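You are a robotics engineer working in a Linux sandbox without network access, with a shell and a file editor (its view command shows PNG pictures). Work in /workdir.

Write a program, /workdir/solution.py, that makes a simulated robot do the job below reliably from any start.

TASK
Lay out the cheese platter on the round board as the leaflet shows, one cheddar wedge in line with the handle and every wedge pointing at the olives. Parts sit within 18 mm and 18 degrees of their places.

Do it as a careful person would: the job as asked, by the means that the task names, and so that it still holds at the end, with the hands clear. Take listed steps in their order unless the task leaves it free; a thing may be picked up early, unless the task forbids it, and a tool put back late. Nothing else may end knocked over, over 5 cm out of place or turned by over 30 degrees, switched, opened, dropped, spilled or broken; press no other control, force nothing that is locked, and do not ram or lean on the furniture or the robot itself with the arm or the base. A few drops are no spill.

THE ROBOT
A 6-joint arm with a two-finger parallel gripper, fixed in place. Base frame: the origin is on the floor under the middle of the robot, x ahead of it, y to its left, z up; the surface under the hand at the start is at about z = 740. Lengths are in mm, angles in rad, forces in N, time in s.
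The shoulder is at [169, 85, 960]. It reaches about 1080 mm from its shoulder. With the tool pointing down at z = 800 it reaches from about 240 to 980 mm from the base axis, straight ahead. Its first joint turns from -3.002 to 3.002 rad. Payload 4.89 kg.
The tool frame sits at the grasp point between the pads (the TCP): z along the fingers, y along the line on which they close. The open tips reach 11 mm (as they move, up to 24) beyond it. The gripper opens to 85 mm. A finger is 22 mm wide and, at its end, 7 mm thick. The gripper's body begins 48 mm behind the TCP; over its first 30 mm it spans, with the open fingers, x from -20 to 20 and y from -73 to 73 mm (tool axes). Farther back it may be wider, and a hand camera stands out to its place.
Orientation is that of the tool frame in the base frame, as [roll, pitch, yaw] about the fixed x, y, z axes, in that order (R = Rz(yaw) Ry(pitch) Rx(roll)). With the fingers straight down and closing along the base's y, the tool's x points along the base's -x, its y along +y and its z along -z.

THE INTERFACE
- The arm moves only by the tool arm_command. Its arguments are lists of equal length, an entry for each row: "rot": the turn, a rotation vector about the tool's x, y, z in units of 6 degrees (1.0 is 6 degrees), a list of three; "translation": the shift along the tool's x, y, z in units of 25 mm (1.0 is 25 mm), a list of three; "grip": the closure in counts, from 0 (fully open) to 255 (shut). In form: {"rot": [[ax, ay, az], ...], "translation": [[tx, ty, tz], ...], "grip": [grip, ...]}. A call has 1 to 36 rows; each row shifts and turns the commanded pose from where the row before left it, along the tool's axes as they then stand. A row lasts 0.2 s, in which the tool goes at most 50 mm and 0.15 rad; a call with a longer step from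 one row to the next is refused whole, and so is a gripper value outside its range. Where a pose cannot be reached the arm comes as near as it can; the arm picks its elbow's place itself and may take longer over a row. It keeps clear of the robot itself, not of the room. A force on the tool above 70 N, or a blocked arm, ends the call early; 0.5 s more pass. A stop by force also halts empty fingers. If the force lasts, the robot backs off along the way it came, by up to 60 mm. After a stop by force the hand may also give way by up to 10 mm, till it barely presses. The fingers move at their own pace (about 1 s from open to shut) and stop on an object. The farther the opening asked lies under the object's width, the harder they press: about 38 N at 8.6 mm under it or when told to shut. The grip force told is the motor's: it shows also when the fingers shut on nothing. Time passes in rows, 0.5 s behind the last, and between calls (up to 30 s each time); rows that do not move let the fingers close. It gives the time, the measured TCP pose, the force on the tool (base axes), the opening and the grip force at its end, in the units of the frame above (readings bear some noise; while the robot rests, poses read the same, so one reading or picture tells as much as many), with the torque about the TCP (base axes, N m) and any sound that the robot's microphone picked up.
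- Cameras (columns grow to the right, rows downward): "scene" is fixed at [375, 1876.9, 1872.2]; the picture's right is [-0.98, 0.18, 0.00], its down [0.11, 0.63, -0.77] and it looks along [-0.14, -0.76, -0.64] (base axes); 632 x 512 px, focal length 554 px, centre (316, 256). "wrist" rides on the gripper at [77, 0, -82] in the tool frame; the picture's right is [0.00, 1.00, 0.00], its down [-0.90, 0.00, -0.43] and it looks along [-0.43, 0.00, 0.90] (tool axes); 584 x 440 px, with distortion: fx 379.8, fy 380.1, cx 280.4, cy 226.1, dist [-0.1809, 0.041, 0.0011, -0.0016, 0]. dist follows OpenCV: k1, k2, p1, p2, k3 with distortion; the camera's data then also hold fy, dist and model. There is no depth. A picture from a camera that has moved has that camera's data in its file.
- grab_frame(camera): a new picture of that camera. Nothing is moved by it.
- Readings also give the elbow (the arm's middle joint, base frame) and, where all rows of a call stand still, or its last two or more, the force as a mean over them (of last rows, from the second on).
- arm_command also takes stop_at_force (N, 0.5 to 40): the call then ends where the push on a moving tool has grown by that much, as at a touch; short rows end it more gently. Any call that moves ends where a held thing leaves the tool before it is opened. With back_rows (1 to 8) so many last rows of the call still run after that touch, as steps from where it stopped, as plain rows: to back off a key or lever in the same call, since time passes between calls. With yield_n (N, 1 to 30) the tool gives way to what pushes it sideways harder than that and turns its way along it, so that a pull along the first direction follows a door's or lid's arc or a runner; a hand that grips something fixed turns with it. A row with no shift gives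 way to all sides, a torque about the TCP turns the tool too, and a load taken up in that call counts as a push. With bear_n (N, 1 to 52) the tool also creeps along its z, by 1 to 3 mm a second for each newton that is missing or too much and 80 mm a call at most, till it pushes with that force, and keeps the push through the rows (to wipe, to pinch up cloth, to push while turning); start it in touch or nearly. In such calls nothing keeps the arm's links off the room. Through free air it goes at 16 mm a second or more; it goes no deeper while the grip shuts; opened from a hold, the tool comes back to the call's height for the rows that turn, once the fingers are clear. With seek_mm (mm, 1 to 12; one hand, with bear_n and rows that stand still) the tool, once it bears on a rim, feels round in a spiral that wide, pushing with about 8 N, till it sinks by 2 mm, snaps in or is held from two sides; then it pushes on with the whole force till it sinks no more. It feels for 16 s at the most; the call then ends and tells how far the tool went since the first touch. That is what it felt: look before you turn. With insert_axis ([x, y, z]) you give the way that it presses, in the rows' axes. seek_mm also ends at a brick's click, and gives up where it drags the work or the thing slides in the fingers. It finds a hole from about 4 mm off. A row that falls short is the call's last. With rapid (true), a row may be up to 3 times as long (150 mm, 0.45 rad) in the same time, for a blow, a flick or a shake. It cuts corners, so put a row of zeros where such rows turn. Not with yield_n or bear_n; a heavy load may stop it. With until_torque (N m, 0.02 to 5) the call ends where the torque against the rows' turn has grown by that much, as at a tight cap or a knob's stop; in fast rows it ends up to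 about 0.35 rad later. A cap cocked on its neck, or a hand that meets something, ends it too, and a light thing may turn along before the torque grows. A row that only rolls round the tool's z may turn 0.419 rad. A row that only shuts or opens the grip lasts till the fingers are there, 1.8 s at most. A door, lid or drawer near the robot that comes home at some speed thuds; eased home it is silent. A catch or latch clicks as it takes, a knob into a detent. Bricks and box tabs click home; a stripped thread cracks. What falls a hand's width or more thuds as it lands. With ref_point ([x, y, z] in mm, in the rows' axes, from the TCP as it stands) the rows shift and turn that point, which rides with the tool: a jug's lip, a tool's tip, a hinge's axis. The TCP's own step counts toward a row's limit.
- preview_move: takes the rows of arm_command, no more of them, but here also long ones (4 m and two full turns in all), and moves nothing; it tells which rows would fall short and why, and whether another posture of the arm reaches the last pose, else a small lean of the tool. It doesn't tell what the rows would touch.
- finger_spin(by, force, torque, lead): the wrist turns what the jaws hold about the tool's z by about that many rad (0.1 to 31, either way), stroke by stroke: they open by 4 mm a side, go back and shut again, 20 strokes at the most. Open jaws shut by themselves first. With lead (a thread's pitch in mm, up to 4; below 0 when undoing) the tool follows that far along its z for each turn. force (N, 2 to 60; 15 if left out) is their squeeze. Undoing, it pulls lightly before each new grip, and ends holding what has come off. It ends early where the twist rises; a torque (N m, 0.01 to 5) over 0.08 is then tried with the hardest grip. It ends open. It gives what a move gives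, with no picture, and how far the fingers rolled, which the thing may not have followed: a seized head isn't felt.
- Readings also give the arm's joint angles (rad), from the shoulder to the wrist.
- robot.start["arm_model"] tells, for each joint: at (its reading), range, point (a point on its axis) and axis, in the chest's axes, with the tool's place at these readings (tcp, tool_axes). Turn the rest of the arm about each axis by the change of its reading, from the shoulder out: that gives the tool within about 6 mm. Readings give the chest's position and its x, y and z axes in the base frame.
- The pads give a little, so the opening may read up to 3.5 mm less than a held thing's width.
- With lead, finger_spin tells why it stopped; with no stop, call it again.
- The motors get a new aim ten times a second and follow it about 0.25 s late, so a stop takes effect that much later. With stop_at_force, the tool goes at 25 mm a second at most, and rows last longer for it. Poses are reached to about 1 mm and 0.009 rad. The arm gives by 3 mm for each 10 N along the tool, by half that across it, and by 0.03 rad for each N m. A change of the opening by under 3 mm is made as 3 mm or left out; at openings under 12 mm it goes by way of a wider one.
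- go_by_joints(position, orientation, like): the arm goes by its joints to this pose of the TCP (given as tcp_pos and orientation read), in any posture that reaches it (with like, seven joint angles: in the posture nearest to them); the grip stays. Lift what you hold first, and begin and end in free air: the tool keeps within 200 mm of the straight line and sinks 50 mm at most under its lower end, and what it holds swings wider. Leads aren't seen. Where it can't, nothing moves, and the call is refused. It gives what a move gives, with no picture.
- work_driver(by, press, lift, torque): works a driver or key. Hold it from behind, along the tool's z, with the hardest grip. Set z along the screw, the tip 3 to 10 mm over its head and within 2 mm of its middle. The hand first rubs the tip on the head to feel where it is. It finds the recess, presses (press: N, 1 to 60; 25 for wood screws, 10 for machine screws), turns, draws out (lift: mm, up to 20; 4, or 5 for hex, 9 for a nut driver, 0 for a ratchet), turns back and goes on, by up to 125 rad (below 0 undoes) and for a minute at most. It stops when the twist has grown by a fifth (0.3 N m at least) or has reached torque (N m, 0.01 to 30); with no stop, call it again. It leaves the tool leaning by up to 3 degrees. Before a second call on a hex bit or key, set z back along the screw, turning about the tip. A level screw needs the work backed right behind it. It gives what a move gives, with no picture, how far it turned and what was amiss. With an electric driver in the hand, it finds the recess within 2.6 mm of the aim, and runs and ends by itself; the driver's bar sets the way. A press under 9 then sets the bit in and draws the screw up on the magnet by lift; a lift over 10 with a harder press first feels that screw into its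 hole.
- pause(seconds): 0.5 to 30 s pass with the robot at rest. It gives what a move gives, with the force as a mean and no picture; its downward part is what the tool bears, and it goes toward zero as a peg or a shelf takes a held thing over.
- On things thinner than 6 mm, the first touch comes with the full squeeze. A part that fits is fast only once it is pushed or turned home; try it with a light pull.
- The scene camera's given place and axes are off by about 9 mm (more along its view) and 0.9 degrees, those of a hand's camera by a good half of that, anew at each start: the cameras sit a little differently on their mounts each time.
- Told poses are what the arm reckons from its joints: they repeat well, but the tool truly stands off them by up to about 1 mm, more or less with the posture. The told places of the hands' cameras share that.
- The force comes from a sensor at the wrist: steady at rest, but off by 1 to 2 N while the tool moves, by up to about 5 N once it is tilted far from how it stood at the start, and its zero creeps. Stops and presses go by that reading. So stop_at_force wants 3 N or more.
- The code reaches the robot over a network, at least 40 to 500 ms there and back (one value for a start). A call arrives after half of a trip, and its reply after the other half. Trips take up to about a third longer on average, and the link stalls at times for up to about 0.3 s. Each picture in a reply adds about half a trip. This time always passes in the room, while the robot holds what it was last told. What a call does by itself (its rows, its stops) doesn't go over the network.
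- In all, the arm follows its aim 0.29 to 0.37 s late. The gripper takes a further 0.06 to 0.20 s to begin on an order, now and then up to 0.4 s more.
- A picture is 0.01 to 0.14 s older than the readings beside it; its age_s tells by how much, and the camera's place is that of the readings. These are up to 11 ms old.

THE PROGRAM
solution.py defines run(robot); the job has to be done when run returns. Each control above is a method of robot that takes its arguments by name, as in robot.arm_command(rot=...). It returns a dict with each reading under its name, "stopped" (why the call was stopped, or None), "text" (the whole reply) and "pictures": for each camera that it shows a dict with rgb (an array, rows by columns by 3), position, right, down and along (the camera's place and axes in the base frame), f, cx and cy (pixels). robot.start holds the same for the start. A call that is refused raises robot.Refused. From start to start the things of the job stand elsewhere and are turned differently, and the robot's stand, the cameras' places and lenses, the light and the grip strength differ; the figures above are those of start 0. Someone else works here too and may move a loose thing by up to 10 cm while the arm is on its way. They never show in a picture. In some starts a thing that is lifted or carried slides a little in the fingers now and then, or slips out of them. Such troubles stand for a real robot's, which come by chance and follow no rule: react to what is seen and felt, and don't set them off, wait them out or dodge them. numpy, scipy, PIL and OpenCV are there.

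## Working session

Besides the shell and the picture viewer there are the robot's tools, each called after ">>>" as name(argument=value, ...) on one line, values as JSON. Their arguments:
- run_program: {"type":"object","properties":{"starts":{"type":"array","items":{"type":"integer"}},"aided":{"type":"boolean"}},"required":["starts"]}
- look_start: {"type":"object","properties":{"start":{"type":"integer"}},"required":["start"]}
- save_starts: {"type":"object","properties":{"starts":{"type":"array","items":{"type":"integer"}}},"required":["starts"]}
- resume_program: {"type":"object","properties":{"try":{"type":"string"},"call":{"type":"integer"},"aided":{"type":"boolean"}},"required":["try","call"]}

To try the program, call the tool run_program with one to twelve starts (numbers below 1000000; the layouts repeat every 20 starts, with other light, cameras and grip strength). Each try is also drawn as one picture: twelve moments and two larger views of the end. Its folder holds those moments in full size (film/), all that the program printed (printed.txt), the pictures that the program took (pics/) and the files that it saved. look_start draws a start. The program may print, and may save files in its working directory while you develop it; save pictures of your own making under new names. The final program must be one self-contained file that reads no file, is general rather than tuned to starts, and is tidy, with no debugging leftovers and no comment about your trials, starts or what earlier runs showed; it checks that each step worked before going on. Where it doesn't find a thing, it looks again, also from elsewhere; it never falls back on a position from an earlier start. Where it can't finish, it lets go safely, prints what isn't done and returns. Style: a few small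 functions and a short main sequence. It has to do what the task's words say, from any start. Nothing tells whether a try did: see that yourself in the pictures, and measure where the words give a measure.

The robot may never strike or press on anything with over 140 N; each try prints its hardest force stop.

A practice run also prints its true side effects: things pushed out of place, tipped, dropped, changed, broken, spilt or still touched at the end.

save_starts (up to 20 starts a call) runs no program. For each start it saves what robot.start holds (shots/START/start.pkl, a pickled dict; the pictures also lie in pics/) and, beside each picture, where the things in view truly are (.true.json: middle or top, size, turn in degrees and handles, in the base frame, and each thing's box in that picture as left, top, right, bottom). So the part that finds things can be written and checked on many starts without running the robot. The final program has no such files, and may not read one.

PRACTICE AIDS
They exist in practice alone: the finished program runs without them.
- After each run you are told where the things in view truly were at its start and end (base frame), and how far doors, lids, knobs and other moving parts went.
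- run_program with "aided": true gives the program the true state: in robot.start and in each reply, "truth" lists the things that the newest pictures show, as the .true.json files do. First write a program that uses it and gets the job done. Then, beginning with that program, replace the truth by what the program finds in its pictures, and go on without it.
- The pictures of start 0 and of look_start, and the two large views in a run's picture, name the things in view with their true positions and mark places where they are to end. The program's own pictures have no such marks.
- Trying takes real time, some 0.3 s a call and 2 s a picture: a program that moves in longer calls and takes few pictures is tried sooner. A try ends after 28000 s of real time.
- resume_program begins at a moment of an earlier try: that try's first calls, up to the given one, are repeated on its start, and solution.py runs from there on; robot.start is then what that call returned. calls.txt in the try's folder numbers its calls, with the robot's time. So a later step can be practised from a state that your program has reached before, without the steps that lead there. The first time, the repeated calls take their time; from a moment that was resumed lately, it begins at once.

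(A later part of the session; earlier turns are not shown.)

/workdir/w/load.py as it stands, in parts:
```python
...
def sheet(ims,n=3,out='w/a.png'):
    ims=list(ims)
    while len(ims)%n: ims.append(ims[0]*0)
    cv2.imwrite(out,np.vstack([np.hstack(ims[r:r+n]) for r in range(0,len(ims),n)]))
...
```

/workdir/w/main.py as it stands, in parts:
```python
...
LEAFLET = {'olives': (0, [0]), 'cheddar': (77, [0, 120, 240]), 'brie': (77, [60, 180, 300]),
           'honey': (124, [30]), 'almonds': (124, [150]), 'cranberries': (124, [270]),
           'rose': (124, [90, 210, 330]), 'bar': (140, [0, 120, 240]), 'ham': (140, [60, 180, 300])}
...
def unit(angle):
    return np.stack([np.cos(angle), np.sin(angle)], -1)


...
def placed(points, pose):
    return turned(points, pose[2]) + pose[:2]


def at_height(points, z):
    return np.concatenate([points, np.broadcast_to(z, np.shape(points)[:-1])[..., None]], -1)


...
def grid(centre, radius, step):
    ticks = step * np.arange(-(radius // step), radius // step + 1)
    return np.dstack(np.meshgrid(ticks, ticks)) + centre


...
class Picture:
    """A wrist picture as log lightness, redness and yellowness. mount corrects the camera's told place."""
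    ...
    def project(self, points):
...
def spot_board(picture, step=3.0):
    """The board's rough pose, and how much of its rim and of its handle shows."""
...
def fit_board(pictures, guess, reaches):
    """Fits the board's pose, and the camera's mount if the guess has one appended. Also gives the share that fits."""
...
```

>>> run_program(starts=[100,101,102,103,104,105,106,107,108,109])

```text
start 100: the program ran to its end; ended at 570 s after 290 calls; force stops 0; side effects: none; picture: runs/042_start100/film.png
truly, at the start (base frame, mm): round board middle [664.0, -240.0, 748.0], turned -135.0 degrees; small olive bowl middle [488.0, -520.0, 761.0], turned -137.0 degrees; thick cheddar wedge middle [980.0, -3.0, 754.0], turned -52.0 degrees; thick brie wedge middle [920.0, 75.0, 755.0], turned -49.0 degrees; cranberry cheese bar middle [862.0, 150.0, 753.0], turned -137.0 degrees; ham roll middle [394.0, -310.0, 753.0], turned -140.0 degrees; honey pot middle [501.0, -425.0, 758.0], turned -137.0 degrees; salami rose middle [444.0, -364.0, 756.0], turned -137.0 degrees; thick cheddar wedge middle [922.0, -48.0, 754.0], turned -48.0 degrees; thick brie wedge middle [862.0, 30.0, 755.0], turned -52.0 degrees; cranberry cheese bar middle [804.0, 105.0, 753.0], turned -141.0 degrees; ham roll middle [340.0, -360.0, 753.0], turned -137.0 degrees; almond pot middle [438.0, -466.0, 758.0], turned -137.0 degrees; salami rose middle [390.0, -414.0, 756.0], turned -87.0 degrees; thick cheddar wedge middle [863.0, -93.0, 754.0], turned -44.0 degrees; thick brie wedge middle [803.0, -16.0, 755.0], turned -55.0 degrees
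truly, at the end (base frame, mm): round board middle [664.0, -240.0, 748.0], turned -135.0 degrees; small olive bowl middle [643.0, -220.0, 773.0], turned -107.0 degrees; thick cheddar wedge middle [570.0, -241.0, 766.0], turned -165.0 degrees; thick brie wedge middle [624.0, -295.0, 767.0], turned -105.0 degrees; cranberry cheese bar middle [744.0, -320.0, 765.0], turned -45.0 degrees; ham roll middle [546.0, -122.0, 765.0], turned -45.0 degrees; honey pot middle [763.0, -253.0, 770.0], turned -61.0 degrees; salami rose middle [523.0, -188.0, 768.0], turned -92.0 degrees; thick cheddar wedge middle [664.0, -146.0, 766.0], turned 74.0 degrees; thick brie wedge middle [590.0, -167.0, 767.0], turned 135.0 degrees; cranberry cheese bar middle [509.0, -257.0, 765.0], turned -165.0 degrees; ham roll middle [609.0, -358.0, 765.0], turned -105.0 degrees; almond pot middle [610.0, -101.0, 770.0], turned -46.0 degrees; salami rose middle [675.0, -341.0, 768.0], turned -27.0 degrees; thick cheddar wedge middle [699.0, -275.0, 766.0], turned -45.0 degrees; thick brie wedge middle [718.0, -203.0, 767.0], turned 15.0 degrees
The platter is laid out.

start 101: the program ran to its end; ended at 688 s after 323 calls; force stops 0; side effects: none; picture: runs/042_start101/film.png
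truly, at the start (base frame, mm): round board middle [700.0, -134.0, 748.0], turned -135.0 degrees; small olive bowl middle [534.0, -416.0, 761.0], turned -138.0 degrees; thick cheddar wedge middle [1014.0, 98.0, 754.0], turned -51.0 degrees; thick brie wedge middle [952.0, 174.0, 755.0], turned -48.0 degrees; cranberry cheese bar middle [892.0, 248.0, 753.0], turned -136.0 degrees; ham roll middle [445.0, -204.0, 753.0], turned -141.0 degrees; honey pot middle [549.0, -321.0, 758.0], turned -138.0 degrees; salami rose middle [494.0, -259.0, 756.0], turned -138.0 degrees; thick cheddar wedge middle [956.0, 51.0, 754.0], turned -47.0 degrees; thick brie wedge middle [895.0, 127.0, 755.0], turned -51.0 degrees; cranberry cheese bar middle [835.0, 201.0, 753.0], turned -140.0 degrees; ham roll middle [390.0, -253.0, 753.0], turned -138.0 degrees; almond pot middle [486.0, -361.0, 758.0], turned -138.0 degrees; salami rose middle [439.0, -308.0, 756.0], turned -88.0 degrees; thick cheddar wedge middle [899.0, 5.0, 754.0], turned -43.0 degrees; thick brie wedge middle [837.0, 81.0, 755.0], turned -54.0 degrees
truly, at the end (base frame, mm): round board middle [700.0, -134.0, 748.0], turned -135.0 degrees; small olive bowl middle [681.0, -114.0, 773.0], turned -109.0 degrees; thick cheddar wedge middle [603.0, -133.0, 766.0], turned -163.0 degrees; thick brie wedge middle [660.0, -188.0, 767.0], turned -104.0 degrees; cranberry cheese bar middle [780.0, -210.0, 765.0], turned -45.0 degrees; ham roll middle [644.0, -246.0, 765.0], turned 75.0 degrees; honey pot middle [800.0, -144.0, 770.0], turned -64.0 degrees; salami rose middle [713.0, -232.0, 768.0], turned -94.0 degrees; thick cheddar wedge middle [699.0, -37.0, 766.0], turned 75.0 degrees; thick brie wedge middle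 [625.0, -57.0, 767.0], turned 135.0 degrees; cranberry cheese bar middle [545.0, -150.0, 765.0], turned -165.0 degrees; ham roll middle [581.0, -15.0, 765.0], turned -45.0 degrees; almond pot middle [649.0, 8.0, 770.0], turned -43.0 degrees; salami rose middle [560.0, -81.0, 768.0], turned -118.0 degrees; thick cheddar wedge middle [735.0, -168.0, 766.0], turned -44.0 degrees; thick brie wedge middle [757.0, -91.0, 767.0], turned 15.0 degrees
The platter is laid out.

start 102: the program ran to its end; ended at 607 s after 289 calls; force stops 0; side effects: none; picture: runs/042_start102/film.png
truly, at the start (base frame, mm): round board middle [700.0, -205.0, 748.0], turned -135.0 degrees; small olive bowl middle [518.0, -484.0, 761.0], turned -134.0 degrees; thick cheddar wedge middle [1027.0, 25.0, 754.0], turned -50.0 degrees; thick brie wedge middle [965.0, 100.0, 755.0], turned -47.0 degrees; cranberry cheese bar middle [904.0, 173.0, 753.0], turned -135.0 degrees; ham roll middle [413.0, -279.0, 753.0], turned -137.0 degrees; honey pot middle [525.0, -388.0, 758.0], turned -134.0 degrees; salami rose middle [466.0, -331.0, 756.0], turned -134.0 degrees; thick cheddar wedge middle [971.0, -23.0, 754.0], turned -46.0 degrees; thick brie wedge middle [908.0, 53.0, 755.0], turned -50.0 degrees; cranberry cheese bar middle [847.0, 126.0, 753.0], turned -139.0 degrees; ham roll middle [361.0, -332.0, 753.0], turned -134.0 degrees; almond pot middle [465.0, -433.0, 758.0], turned -134.0 degrees; salami rose middle [414.0, -384.0, 756.0], turned -84.0 degrees; thick cheddar wedge middle [914.0, -70.0, 754.0], turned -42.0 degrees; thick brie wedge middle [851.0, 5.0, 755.0], turned -53.0 degrees
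truly, at the end (base frame, mm): round board middle [700.0, -205.0, 748.0], turned -135.0 degrees; small olive bowl middle [679.0, -185.0, 773.0], turned -105.0 degrees; thick cheddar wedge middle [607.0, -205.0, 766.0], turned -166.0 degrees; thick brie wedge middle [659.0, -260.0, 767.0], turned -99.0 degrees; cranberry cheese bar middle [778.0, -285.0, 765.0], turned -45.0 degrees; ham roll middle [582.0, -87.0, 765.0], turned -45.0 degrees; honey pot middle [801.0, -215.0, 770.0], turned -149.0 degrees; salami rose middle [559.0, -152.0, 768.0], turned -89.0 degrees; thick cheddar wedge middle [700.0, -111.0, 766.0], turned 76.0 degrees; thick brie wedge middle [627.0, -131.0, 767.0], turned 134.0 degrees; cranberry cheese bar middle [546.0, -219.0, 765.0], turned -165.0 degrees; ham roll middle [645.0, -320.0, 765.0], turned -105.0 degrees; almond pot middle [647.0, -65.0, 770.0], turned -43.0 degrees; salami rose middle [712.0, -305.0, 768.0], turned -24.0 degrees; thick cheddar wedge middle [735.0, -238.0, 766.0], turned -45.0 degrees; thick brie wedge middle [753.0, -165.0, 767.0], turned 15.0 degrees
The platter is laid out.

start 103: the program ran to its end; ended at 631 s after 297 calls; force stops 0; side effects: none; picture: runs/042_start103/film.png
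truly, at the start (base frame, mm): round board middle [770.0, -205.0, 748.0], turned -135.0 degrees; small olive bowl middle [585.0, -491.0, 761.0], turned -133.0 degrees; thick cheddar wedge middle [1085.0, 58.0, 754.0], turned -43.0 degrees; thick brie wedge middle [1013.0, 124.0, 755.0], turned -40.0 degrees; cranberry cheese bar middle [943.0, 189.0, 753.0], turned -128.0 degrees; ham roll middle [475.0, -289.0, 753.0], turned -136.0 degrees; honey pot middle [590.0, -395.0, 758.0], turned -133.0 degrees; salami rose middle [529.0, -339.0, 756.0], turned -133.0 degrees; thick cheddar wedge middle [1035.0, 3.0, 754.0], turned -39.0 degrees; thick brie wedge middle [963.0, 70.0, 755.0], turned -43.0 degrees; cranberry cheese bar middle [893.0, 134.0, 753.0], turned -132.0 degrees; ham roll middle [425.0, -343.0, 753.0], turned -133.0 degrees; almond pot middle [531.0, -441.0, 758.0], turned -133.0 degrees; salami rose middle [479.0, -393.0, 756.0], turned -83.0 degrees; thick cheddar wedge middle [985.0, -51.0, 754.0], turned -35.0 degrees; thick brie wedge middle [913.0, 15.0, 755.0], turned -46.0 degrees
truly, at the end (base frame, mm): round board middle [770.0, -205.0, 748.0], turned -135.0 degrees; small olive bowl middle [749.0, -185.0, 773.0], turned -104.0 degrees; thick cheddar wedge middle [671.0, -205.0, 766.0], turned -162.0 degrees; thick brie wedge middle [693.0, -129.0, 767.0], turned 134.0 degrees; cranberry cheese bar middle [614.0, -222.0, 765.0], turned -165.0 degrees; ham roll middle [650.0, -87.0, 765.0], turned -45.0 degrees; honey pot middle [868.0, -217.0, 770.0], turned -89.0 degrees; salami rose middle [629.0, -153.0, 768.0], turned -177.0 degrees; thick cheddar wedge middle [769.0, -110.0, 766.0], turned 75.0 degrees; thick brie wedge middle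 [729.0, -260.0, 767.0], turned -107.0 degrees; cranberry cheese bar middle [850.0, -283.0, 765.0], turned -45.0 degrees; ham roll middle [712.0, -319.0, 765.0], turned -105.0 degrees; almond pot middle [717.0, -66.0, 770.0], turned -42.0 degrees; salami rose middle [780.0, -305.0, 768.0], turned -22.0 degrees; thick cheddar wedge middle [804.0, -240.0, 766.0], turned -45.0 degrees; thick brie wedge middle [825.0, -164.0, 767.0], turned 15.0 degrees
The platter is laid out.

start 104: the program ran to its end; ended at 631 s after 310 calls; force stops 0; side effects: none; picture: runs/042_start104/film.png
truly, at the start (base frame, mm): round board middle [629.0, -205.0, 748.0], turned -135.0 degrees; small olive bowl middle [460.0, -481.0, 761.0], turned -133.0 degrees; thick cheddar wedge middle [948.0, 51.0, 754.0], turned -41.0 degrees; thick brie wedge middle [874.0, 116.0, 755.0], turned -38.0 degrees; cranberry cheese bar middle [803.0, 178.0, 753.0], turned -126.0 degrees; ham roll middle [353.0, -277.0, 753.0], turned -136.0 degrees; honey pot middle [467.0, -385.0, 758.0], turned -133.0 degrees; salami rose middle [407.0, -328.0, 756.0], turned -133.0 degrees; thick cheddar wedge middle [899.0, -5.0, 754.0], turned -37.0 degrees; thick brie wedge middle [826.0, 60.0, 755.0], turned -41.0 degrees; cranberry cheese bar middle [754.0, 122.0, 753.0], turned -130.0 degrees; ham roll middle [302.0, -331.0, 753.0], turned -133.0 degrees; almond pot middle [407.0, -430.0, 758.0], turned -133.0 degrees; salami rose middle [356.0, -382.0, 756.0], turned -83.0 degrees; thick cheddar wedge middle [851.0, -60.0, 754.0], turned -33.0 degrees; thick brie wedge middle [777.0, 4.0, 755.0], turned -44.0 degrees
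truly, at the end (base frame, mm): round board middle [629.0, -205.0, 748.0], turned -135.0 degrees; small olive bowl middle [607.0, -185.0, 773.0], turned -104.0 degrees; thick cheddar wedge middle [535.0, -206.0, 766.0], turned -166.0 degrees; thick brie wedge middle [553.0, -131.0, 767.0], turned 134.0 degrees; cranberry cheese bar middle [708.0, -284.0, 765.0], turned -45.0 degrees; ham roll middle [508.0, -86.0, 765.0], turned -45.0 degrees; honey pot middle [726.0, -218.0, 770.0], turned -59.0 degrees; salami rose middle [489.0, -153.0, 768.0], turned -179.0 degrees; thick cheddar wedge middle [628.0, -111.0, 766.0], turned 75.0 degrees; thick brie wedge middle [589.0, -260.0, 767.0], turned -107.0 degrees; cranberry cheese bar middle [472.0, -221.0, 765.0], turned -165.0 degrees; ham roll middle [572.0, -320.0, 765.0], turned -105.0 degrees; almond pot middle [574.0, -66.0, 770.0], turned -44.0 degrees; salami rose middle [639.0, -305.0, 768.0], turned -9.0 degrees; thick cheddar wedge middle [663.0, -240.0, 766.0], turned -46.0 degrees; thick brie wedge middle [682.0, -165.0, 767.0], turned 14.0 degrees
The platter is laid out.

start 105: the program ran to its end; ended at 605 s after 301 calls; force stops 0; side effects: none; picture: runs/042_start105/film.png
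truly, at the start (base frame, mm): round board middle [664.0, -240.0, 748.0], turned -135.0 degrees; small olive bowl middle [484.0, -521.0, 761.0], turned -136.0 degrees; thick cheddar wedge middle [991.0, -12.0, 754.0], turned -54.0 degrees; thick brie wedge middle [933.0, 67.0, 755.0], turned -51.0 degrees; cranberry cheese bar middle [878.0, 144.0, 753.0], turned -139.0 degrees; ham roll middle [384.0, -313.0, 753.0], turned -139.0 degrees; honey pot middle [494.0, -425.0, 758.0], turned -136.0 degrees; salami rose middle [436.0, -366.0, 756.0], turned -136.0 degrees; thick cheddar wedge middle [931.0, -56.0, 754.0], turned -50.0 degrees; thick brie wedge middle [873.0, 24.0, 755.0], turned -54.0 degrees; cranberry cheese bar middle [818.0, 101.0, 753.0], turned -143.0 degrees; ham roll middle [331.0, -365.0, 753.0], turned -136.0 degrees; almond pot middle [433.0, -469.0, 758.0], turned -136.0 degrees; salami rose middle [383.0, -418.0, 756.0], turned -86.0 degrees; thick cheddar wedge middle [871.0, -99.0, 754.0], turned -46.0 degrees; thick brie wedge middle [813.0, -20.0, 755.0], turned -57.0 degrees
truly, at the end (base frame, mm): round board middle [664.0, -240.0, 748.0], turned -135.0 degrees; small olive bowl middle [643.0, -221.0, 773.0], turned -106.0 degrees; thick cheddar wedge middle [565.0, -242.0, 766.0], turned -165.0 degrees; thick brie wedge middle [625.0, -293.0, 767.0], turned -105.0 degrees; cranberry cheese bar middle [510.0, -256.0, 765.0], turned -165.0 degrees; ham roll middle [544.0, -121.0, 765.0], turned -45.0 degrees; honey pot middle [764.0, -253.0, 770.0], turned -151.0 degrees; salami rose middle [525.0, -187.0, 768.0], turned -180.0 degrees; thick cheddar wedge middle [665.0, -143.0, 766.0], turned 75.0 degrees; thick brie wedge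 middle [590.0, -167.0, 767.0], turned 134.0 degrees; cranberry cheese bar middle [743.0, -319.0, 765.0], turned -45.0 degrees; ham roll middle [608.0, -357.0, 765.0], turned -105.0 degrees; almond pot middle [611.0, -101.0, 770.0], turned -60.0 degrees; salami rose middle [674.0, -340.0, 768.0], turned -25.0 degrees; thick cheddar wedge middle [699.0, -275.0, 766.0], turned -44.0 degrees; thick brie wedge middle [725.0, -198.0, 767.0], turned 15.0 degrees
The platter is laid out.

start 106: the program ran to its end; ended at 757 s after 325 calls; force stops 0; side effects: none; picture: runs/042_start106/film.png
truly, at the start (base frame, mm): round board middle [569.0, -193.0, 748.0], turned -135.0 degrees; small olive bowl middle [362.0, -483.0, 761.0], turned -134.0 degrees; thick cheddar wedge middle [882.0, 33.0, 754.0], turned -46.0 degrees; thick brie wedge middle [814.0, 104.0, 755.0], turned -43.0 degrees; cranberry cheese bar middle [748.0, 172.0, 753.0], turned -131.0 degrees; ham roll middle [258.0, -278.0, 753.0], turned -137.0 degrees; honey pot middle [371.0, -388.0, 758.0], turned -134.0 degrees; salami rose middle [311.0, -330.0, 756.0], turned -134.0 degrees; thick cheddar wedge middle [829.0, -18.0, 754.0], turned -42.0 degrees; thick brie wedge middle [761.0, 52.0, 755.0], turned -46.0 degrees; cranberry cheese bar middle [695.0, 121.0, 753.0], turned -135.0 degrees; ham roll middle [207.0, -331.0, 753.0], turned -134.0 degrees; almond pot middle [310.0, -432.0, 758.0], turned -134.0 degrees; salami rose middle [259.0, -383.0, 756.0], turned -84.0 degrees; thick cheddar wedge middle [775.0, -70.0, 754.0], turned -38.0 degrees; thick brie wedge middle [707.0, 1.0, 755.0], turned -49.0 degrees
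truly, at the end (base frame, mm): round board middle [569.0, -193.0, 748.0], turned -135.0 degrees; small olive bowl middle [550.0, -172.0, 773.0], turned -88.0 degrees; thick cheddar wedge middle [472.0, -191.0, 766.0], turned -164.0 degrees; thick brie wedge middle [492.0, -116.0, 767.0], turned 136.0 degrees; cranberry cheese bar middle [412.0, -208.0, 765.0], turned -165.0 degrees; ham roll middle [513.0, -306.0, 765.0], turned -105.0 degrees; honey pot middle [668.0, -204.0, 770.0], turned -149.0 degrees; salami rose middle [429.0, -140.0, 768.0], turned -149.0 degrees; thick cheddar wedge middle [568.0, -95.0, 766.0], turned 75.0 degrees; thick brie wedge middle [529.0, -246.0, 767.0], turned -104.0 degrees; cranberry cheese bar middle [647.0, -269.0, 765.0], turned 135.0 degrees; ham roll middle [450.0, -73.0, 765.0], turned -45.0 degrees; almond pot middle [517.0, -51.0, 770.0], turned -26.0 degrees; salami rose middle [583.0, -290.0, 768.0], turned -10.0 degrees; thick cheddar wedge middle [606.0, -229.0, 766.0], turned -45.0 degrees; thick brie wedge middle [624.0, -150.0, 767.0], turned 16.0 degrees
The platter is laid out.

start 107: the program ran to its end; ended at 703 s after 332 calls; force stops 0; side effects: none; picture: runs/042_start107/film.png
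truly, at the start (base frame, mm): round board middle [664.0, -169.0, 748.0], turned -135.0 degrees; small olive bowl middle [487.0, -462.0, 761.0], turned -135.0 degrees; thick cheddar wedge middle [993.0, 69.0, 754.0], turned -51.0 degrees; thick brie wedge middle [931.0, 144.0, 755.0], turned -48.0 degrees; cranberry cheese bar middle [871.0, 218.0, 753.0], turned -136.0 degrees; ham roll middle [387.0, -255.0, 753.0], turned -138.0 degrees; honey pot middle [497.0, -367.0, 758.0], turned -135.0 degrees; salami rose middle [439.0, -307.0, 756.0], turned -135.0 degrees; thick cheddar wedge middle [936.0, 22.0, 754.0], turned -47.0 degrees; thick brie wedge middle [874.0, 98.0, 755.0], turned -51.0 degrees; cranberry cheese bar middle [814.0, 171.0, 753.0], turned -140.0 degrees; ham roll middle [334.0, -307.0, 753.0], turned -135.0 degrees; almond pot middle [436.0, -410.0, 758.0], turned -135.0 degrees; salami rose middle [386.0, -359.0, 756.0], turned -85.0 degrees; thick cheddar wedge middle [879.0, -25.0, 754.0], turned -43.0 degrees; thick brie wedge middle [817.0, 51.0, 755.0], turned -54.0 degrees
truly, at the end (base frame, mm): round board middle [664.0, -169.0, 748.0], turned -135.0 degrees; small olive bowl middle [645.0, -148.0, 773.0], turned -104.0 degrees; thick cheddar wedge middle [570.0, -167.0, 766.0], turned -165.0 degrees; thick brie wedge middle [625.0, -224.0, 767.0], turned -105.0 degrees; cranberry cheese bar middle [680.0, -13.0, 765.0], turned -105.0 degrees; ham roll middle [607.0, -285.0, 765.0], turned -105.0 degrees; honey pot middle [763.0, -181.0, 770.0], turned -151.0 degrees; salami rose middle [677.0, -267.0, 768.0], turned -75.0 degrees; thick cheddar wedge middle [664.0, -70.0, 766.0], turned 75.0 degrees; thick brie wedge middle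 [588.0, -90.0, 767.0], turned 135.0 degrees; cranberry cheese bar middle [744.0, -245.0, 765.0], turned -45.0 degrees; ham roll middle [546.0, -49.0, 765.0], turned -45.0 degrees; almond pot middle [613.0, -28.0, 770.0], turned -45.0 degrees; salami rose middle [523.0, -117.0, 768.0], turned -115.0 degrees; thick cheddar wedge middle [701.0, -202.0, 766.0], turned -44.0 degrees; thick brie wedge middle [718.0, -127.0, 767.0], turned 15.0 degrees
The platter is laid out.

start 108: the program ran to its end; ended at 610 s after 291 calls; force stops 0; side effects: none; picture: runs/042_start108/film.png
truly, at the start (base frame, mm): round board middle [489.0, 250.0, 748.0], turned -90.0 degrees; small olive bowl middle [562.0, -56.0, 761.0], turned -82.0 degrees; thick cheddar wedge middle [536.0, 654.0, 754.0], turned -2.0 degrees; thick brie wedge middle [438.0, 656.0, 755.0], turned 1.0 degrees; cranberry cheese bar middle [343.0, 659.0, 753.0], turned -87.0 degrees; ham roll middle [335.0, -15.0, 753.0], turned -85.0 degrees; honey pot middle [490.0, 8.0, 758.0], turned -82.0 degrees; salami rose middle [408.0, -4.0, 756.0], turned -82.0 degrees; thick cheddar wedge middle [534.0, 580.0, 754.0], turned 2.0 degrees; thick brie wedge middle [436.0, 582.0, 755.0], turned -2.0 degrees; cranberry cheese bar middle [341.0, 585.0, 753.0], turned -91.0 degrees; ham roll middle [346.0, -88.0, 753.0], turned -82.0 degrees; almond pot middle [489.0, -67.0, 758.0], turned -82.0 degrees; salami rose middle [419.0, -77.0, 756.0], turned -32.0 degrees; thick cheddar wedge middle [532.0, 506.0, 754.0], turned 6.0 degrees; thick brie wedge middle [434.0, 508.0, 755.0], turned -5.0 degrees
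truly, at the end (base frame, mm): round board middle [490.0, 250.0, 748.0], turned -90.0 degrees; small olive bowl middle [461.0, 251.0, 773.0], turned -52.0 degrees; thick cheddar wedge middle [421.0, 184.0, 766.0], turned -120.0 degrees; thick brie wedge middle [498.0, 185.0, 767.0], turned -60.0 degrees; cranberry cheese bar middle [392.0, 371.0, 765.0], turned -61.0 degrees; ham roll middle [322.0, 252.0, 765.0], turned 0.0 degrees; honey pot middle [569.0, 313.0, 770.0], turned -96.0 degrees; salami rose middle [354.0, 189.0, 768.0], turned -97.0 degrees; thick cheddar wedge middle [420.0, 320.0, 766.0], turned 120.0 degrees; thick brie wedge middle [383.0, 252.0, 767.0], turned -178.0 degrees; cranberry cheese bar middle [600.0, 252.0, 765.0], turned 0.0 degrees; ham roll middle [531.0, 129.0, 765.0], turned -60.0 degrees; almond pot middle [353.0, 315.0, 770.0], turned 8.0 degrees; salami rose middle [567.0, 189.0, 768.0], turned 43.0 degrees; thick cheddar wedge middle [538.0, 251.0, 766.0], turned 1.0 degrees; thick brie wedge middle [499.0, 320.0, 767.0], turned 60.0 degrees
The platter is laid out.

start 109: the program ran to its end; ended at 574 s after 289 calls; force stops 0; side effects: none; picture: runs/042_start109/film.png
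truly, at the start (base frame, mm): round board middle [629.0, -134.0, 748.0], turned -135.0 degrees; small olive bowl middle [444.0, -400.0, 761.0], turned -130.0 degrees; thick cheddar wedge middle [955.0, 126.0, 754.0], turned -35.0 degrees; thick brie wedge middle [876.0, 183.0, 755.0], turned -32.0 degrees; cranberry cheese bar middle [798.0, 238.0, 753.0], turned -120.0 degrees; honey pot middle [445.0, -304.0, 758.0], turned -130.0 degrees; salami rose middle [382.0, -250.0, 756.0], turned -130.0 degrees; thick cheddar wedge middle [913.0, 66.0, 754.0], turned -31.0 degrees; thick brie wedge middle [833.0, 123.0, 755.0], turned -35.0 degrees; cranberry cheese bar middle [755.0, 178.0, 753.0], turned -124.0 degrees; almond pot middle [388.0, -352.0, 758.0], turned -130.0 degrees; thick cheddar wedge middle [870.0, 6.0, 754.0], turned -27.0 degrees; thick brie wedge middle [790.0, 63.0, 755.0], turned -38.0 degrees; cranberry cheese bar middle [712.0, 118.0, 753.0], turned -128.0 degrees; cranberry pot middle [350.0, -417.0, 758.0], turned -130.0 degrees; cold cuts tray middle [359.0, -328.0, 745.0], turned -130.0 degrees
truly, at the end (base frame, mm): round board middle [629.0, -134.0, 748.0], turned -135.0 degrees; small olive bowl middle [608.0, -115.0, 773.0], turned -101.0 degrees; thick cheddar wedge middle [536.0, -135.0, 766.0], turned -165.0 degrees; thick brie wedge middle [556.0, -62.0, 767.0], turned 135.0 degrees; cranberry cheese bar middle [708.0, -214.0, 765.0], turned -45.0 degrees; ham roll middle [509.0, -16.0, 765.0], turned -45.0 degrees; honey pot middle [727.0, -147.0, 770.0], turned -55.0 degrees; salami rose middle [487.0, -83.0, 768.0], turned -85.0 degrees; thick cheddar wedge middle [629.0, -42.0, 766.0], turned 75.0 degrees; thick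 brie wedge middle [590.0, -188.0, 767.0], turned -106.0 degrees; cranberry cheese bar middle [473.0, -152.0, 765.0], turned -165.0 degrees; ham roll middle [572.0, -252.0, 765.0], turned -105.0 degrees; almond pot middle [575.0, 3.0, 770.0], turned -41.0 degrees; salami rose middle [639.0, -236.0, 768.0], turned -5.0 degrees; thick cheddar wedge middle [661.0, -168.0, 766.0], turned -46.0 degrees; thick brie wedge middle [681.0, -96.0, 767.0], turned 13.0 degrees
The platter is laid out.
```

```bash
cd /workdir && export OMP_NUM_THREADS=1 OPENBLAS_NUM_THREADS=1 && cat > w/endscore.py <<'E'
"""errors of pasted true end poses: start, board x y yaw, then x y z yaw for each listed part"""
import sys, numpy as np
ORDER='olives cheddar brie bar ham honey rose cheddar brie bar ham almonds rose cheddar brie'.split()
L={'olives':(0,[0],773),'cheddar':(77,[0,120,240],766),'brie':(77,[60,180,300],767),'honey':(124,[30],770),'almonds':(124,[150],770),'rose':(124,[90,210,330],768),'bar':(140,[0,120,240],765),'ham':(140,[60,180,300],765)}
u=lambda d:np.array([np.cos(np.radians(d)),np.sin(np.radians(d))])
for line in sys.stdin:
    if not line.strip(): continue
    v=list(map(float,line.replace(';',' ').split())); h=v[3]+90; c=np.array(v[1:3])-28.5*u(h); out=[]; used=set()
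    for n,(x,y,z,yaw) in zip(ORDER,np.reshape(v[4:],(15,4))):
        r,ds,z0=L[n]; d,a=min((np.hypot(*(np.array([x,y])-c-r*u(h+a))),a) for a in ds); used.add((n,a))
        per=360 if n in('cheddar','brie') else 180 if n in('bar','ham') else 0
        out.append((d,abs((yaw-h-a+per/2)%per-per/2) if per else 0,abs(z-z0),n))
    print(int(v[0]),'places',len(used),'worst mm %.1f %s'%max((o[0],o[3]) for o in out),'worst deg %.0f %s'%max((o[1],o[3]) for o in out),'dz',max(o[2] for o in out))
E
python w/endscore.py <<'E'
100 664 -240 -135;643 -220 773 -107;570 -241 766 -165;624 -295 767 -105;744 -320 765 -45;546 -122 765 -45;763 -253 770 -61;523 -188 768 -92;664 -146 766 74;590 -167 767 135;509 -257 765 -165;609 -358 765 -105;610 -101 770 -46;675 -341 768 -27;699 -275 766 -45;718 -203 767 15
101 700 -134 -135;681 -114 773 -109;603 -133 766 -163;660 -188 767 -104;780 -210 765 -45;644 -246 765 75;800 -144 770 -64;713 -232 768 -94;699 -37 766 75;625 -57 767 135;545 -150 765 -165;581 -15 765 -45;649 8 770 -43;560 -81 768 -118;735 -168 766 -44;757 -91 767 15
102 700 -205 -135;679 -185 773 -105;607 -205 766 -166;659 -260 767 -99;778 -285 765 -45;582 -87 765 -45;801 -215 770 -149;559 -152 768 -89;700 -111 766 76;627 -131 767 134;546 -219 765 -165;645 -320 765 -105;647 -65 770 -43;712 -305 768 -24;735 -238 766 -45;753 -165 767 15
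103 770 -205 -135;749 -185 773 -104;671 -205 766 -162;693 -129 767 134;614 -222 765 -165;650 -87 765 -45;868 -217 770 -89;629 -153 768 -177;769 -110 766 75;729 -260 767 -107;850 -283 765 -45;712 -319 765 -105;717 -66 770 -42;780 -305 768 -22;804 -240 766 -45;825 -164 767 15
104 629 -205 -135;607 -185 773 -104;535 -206 766 -166;553 -131 767 134;708 -284 765 -45;508 -86 765 -45;726 -218 770 -59;489 -153 768 -179;628 -111 766 75;589 -260 767 -107;472 -221 765 -165;572 -320 765 -105;574 -66 770 -44;639 -305 768 -9;663 -240 766 -46;682 -165 767 14
105 664 -240 -135;643 -221 773 -106;565 -242 766 -165;625 -293 767 -105;510 -256 765 -165;544 -121 765 -45;764 -253 770 -151;525 -187 768 -180;665 -143 766 75;590 -167 767 134;743 -319 765 -45;608 -357 765 -105;611 -101 770 -60;674 -340 768 -25;699 -275 766 -44;725 -198 767 15
106 569 -193 -135;550 -172 773 -88;472 -191 766 -164;492 -116 767 136;412 -208 765 -165;513 -306 765 -105;668 -204 770 -149;429 -140 768 -149;568 -95 766 75;529 -246 767 -104;647 -269 765 135;450 -73 765 -45;517 -51 770 -26;583 -290 768 -10;606 -229 766 -45;624 -150 767 16
107 664 -169 -135;645 -148 773 -104;570 -167 766 -165;625 -224 767 -105;680 -13 765 -105;607 -285 765 -105;763 -181 770 -151;677 -267 768 -75;664 -70 766 75;588 -90 767 135;744 -245 765 -45;546 -49 765 -45;613 -28 770 -45;523 -117 768 -115;701 -202 766 -44;718 -127 767 15
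108 490 250 -90;461 251 773 -52;421 184 766 -120;498 185 767 -60;392 371 765 -61;322 252 765 0;569 313 770 -96;354 189 768 -97;420 320 766 120;383 252 767 -178;600 252 765 0;531 129 765 -60;353 315 770 8;567 189 768 43;538 251 766 1;499 320 767 60
109 629 -134 -135;608 -115 773 -101;536 -135 766 -165;556 -62 767 135;708 -214 765 -45;509 -16 765 -45;727 -147 770 -55;487 -83 768 -85;629 -42 766 75;590 -188 767 -106;473 -152 765 -165;572 -252 765 -105;575 3 770 -41;639 -236 768 -5;661 -168 766 -46;681 -96 767 13
E
ls runs/042_start100 runs/042_start100/pics | tail -8; sed -n 1,12p runs/042_start101/calls.txt | cut -c1-220; for d in runs/042_*; do echo $d $(ls $d/pics/*wrist.png | wc -l) $(grep -ci "left the tool\|thud" $d/calls.txt); done; cat w/load.py
```

```text
100 places 15 worst mm 3.2 ham worst deg 1 cheddar dz 0.0
101 places 15 worst mm 4.0 brie worst deg 2 cheddar dz 0.0
102 places 15 worst mm 2.5 bar worst deg 6 brie dz 0.0
103 places 15 worst mm 4.5 cheddar worst deg 3 cheddar dz 0.0
104 places 15 worst mm 2.9 almonds worst deg 2 brie dz 0.0
105 places 15 worst mm 7.0 brie worst deg 1 cheddar dz 0.0
106 places 15 worst mm 3.6 cheddar worst deg 1 cheddar dz 0.0
107 places 15 worst mm 4.6 brie worst deg 1 cheddar dz 0.0
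108 places 15 worst mm 4.5 cheddar worst deg 2 brie dz 0.0
109 places 15 worst mm 3.4 almonds worst deg 2 brie dz 0.0
319_wrist.json
319_wrist.png
321_wrist.json
321_wrist.png
323_wrist.json
323_wrist.png
334_wrist.json
334_wrist.png
1 2.4 s arm_command
2 4.2 s arm_command
3 4.5 s grab_frame
4 6.9 s arm_command
5 7.1 s grab_frame
6 10.8 s arm_command
7 11.0 s grab_frame
8 17.0 s arm_command
9 17.2 s grab_frame
10 19.9 s arm_command
11 20.1 s grab_frame
12 24.3 s arm_command
runs/042_start100 69 0
runs/042_start101 78 0
runs/042_start102 69 0
runs/042_start103 72 0
runs/042_start104 79 0
runs/042_start105 74 0
runs/042_start106 83 0
runs/042_start107 80 0
runs/042_start108 70 0
runs/042_start109 69 0
import sys,glob,json,pickle,cv2,numpy as np,warnings
sys.path.insert(0,'w'); warnings.simplefilter('ignore')
import main as S
np.set_printoptions(precision=3,suppress=True,linewidth=170)
class Run:
    def __init__(s,d):
        s.d=d if d.startswith('runs') else sorted(glob.glob(f'runs/*_start{d}'))[-1]
        s.log=pickle.load(open(s.d+'/log.pkl','rb')); s.files=sorted(glob.glob(s.d+'/pics/*_wrist.json'),key=lambda f:int(f.split('/')[-1].split('_')[0]))[-len(s.log):]  # may be gone
    def pic(s,n):
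        f=s.files[n-1]; j=json.load(open(f)); j['rgb']=cv2.imread(f[:-5]+'.png')[:,:,::-1].copy()
        e=s.log[n-1]; return S.Picture(j,e['mount']), e['board'] and S.Board(e['board'][0],e['board'][0],e['board'][1]), e
def sheet(ims,n=3,out='w/a.png'):
    ims=list(ims)
    while len(ims)%n: ims.append(ims[0]*0)
    cv2.imwrite(out,np.vstack([np.hstack(ims[r:r+n]) for r in range(0,len(ims),n)]))
def show(r,ns,n=3,scale=1):
    ims=[]
    for i in ns:
        p,b,e=r.pic(i); im=p.shot['rgb'][:,:,::-1].copy()
        for a in e['parts']:
            t=S.Part(*a)
            for q in p.project(S.at_height(t.edge[::3],b.foot(t)+t.shape.seen_at)): cv2.circle(im,tuple(q.astype(int).tolist()),1,(0,255,0),-1)
        cv2.putText(im,f"{i} {e['tag']}",(5,20),0,.6,(255,0,0),2); ims.append(cv2.resize(im,None,fx=scale,fy=scale,interpolation=cv2.INTER_AREA))
    sheet(ims,n)
```

```bash
cd /workdir && export OMP_NUM_THREADS=1 OPENBLAS_NUM_THREADS=1 && cat > w/final.py <<'E'
"""last picture of each run, seen from straight above with the handle down, with 18 mm circles round the leaflet's places"""
from load import *
ims=[]
for d in sys.argv[1:]:
    f=sorted(glob.glob(d+'/pics/*_wrist.json'),key=lambda f:int(f.split('/')[-1].split('_')[0]))[-1]
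    j=json.load(open(f)); j['rgb']=cv2.imread(f[:-5]+'.png')[:,:,::-1].copy()
    p=S.Picture(j,np.zeros(6)); pose,_,_=S.spot_board(p); pose,share=S.fit_board([p],pose,(6,3))
    g=S.grid(0,200,1.0); loc=g[...,::-1]
    px=p.project(S.at_height(S.placed(loc,pose),776.)).astype(np.float32)
    im=cv2.remap(j['rgb'][:,:,::-1].copy(),px,None,cv2.INTER_CUBIC)
    for n,(r,ds) in S.LEAFLET.items():
        for a in ds:
            q=r*S.unit(np.radians(a)); cv2.circle(im,(int(200+q[1]),int(200+q[0])),18,(0,255,0),1,cv2.LINE_AA)
    cv2.putText(im,d.split('start')[1],(5,20),0,.6,(255,0,0),2); ims.append(im)
sheet(ims,4)
E
python w/final.py runs/042_*
```

```text
(no output)
```

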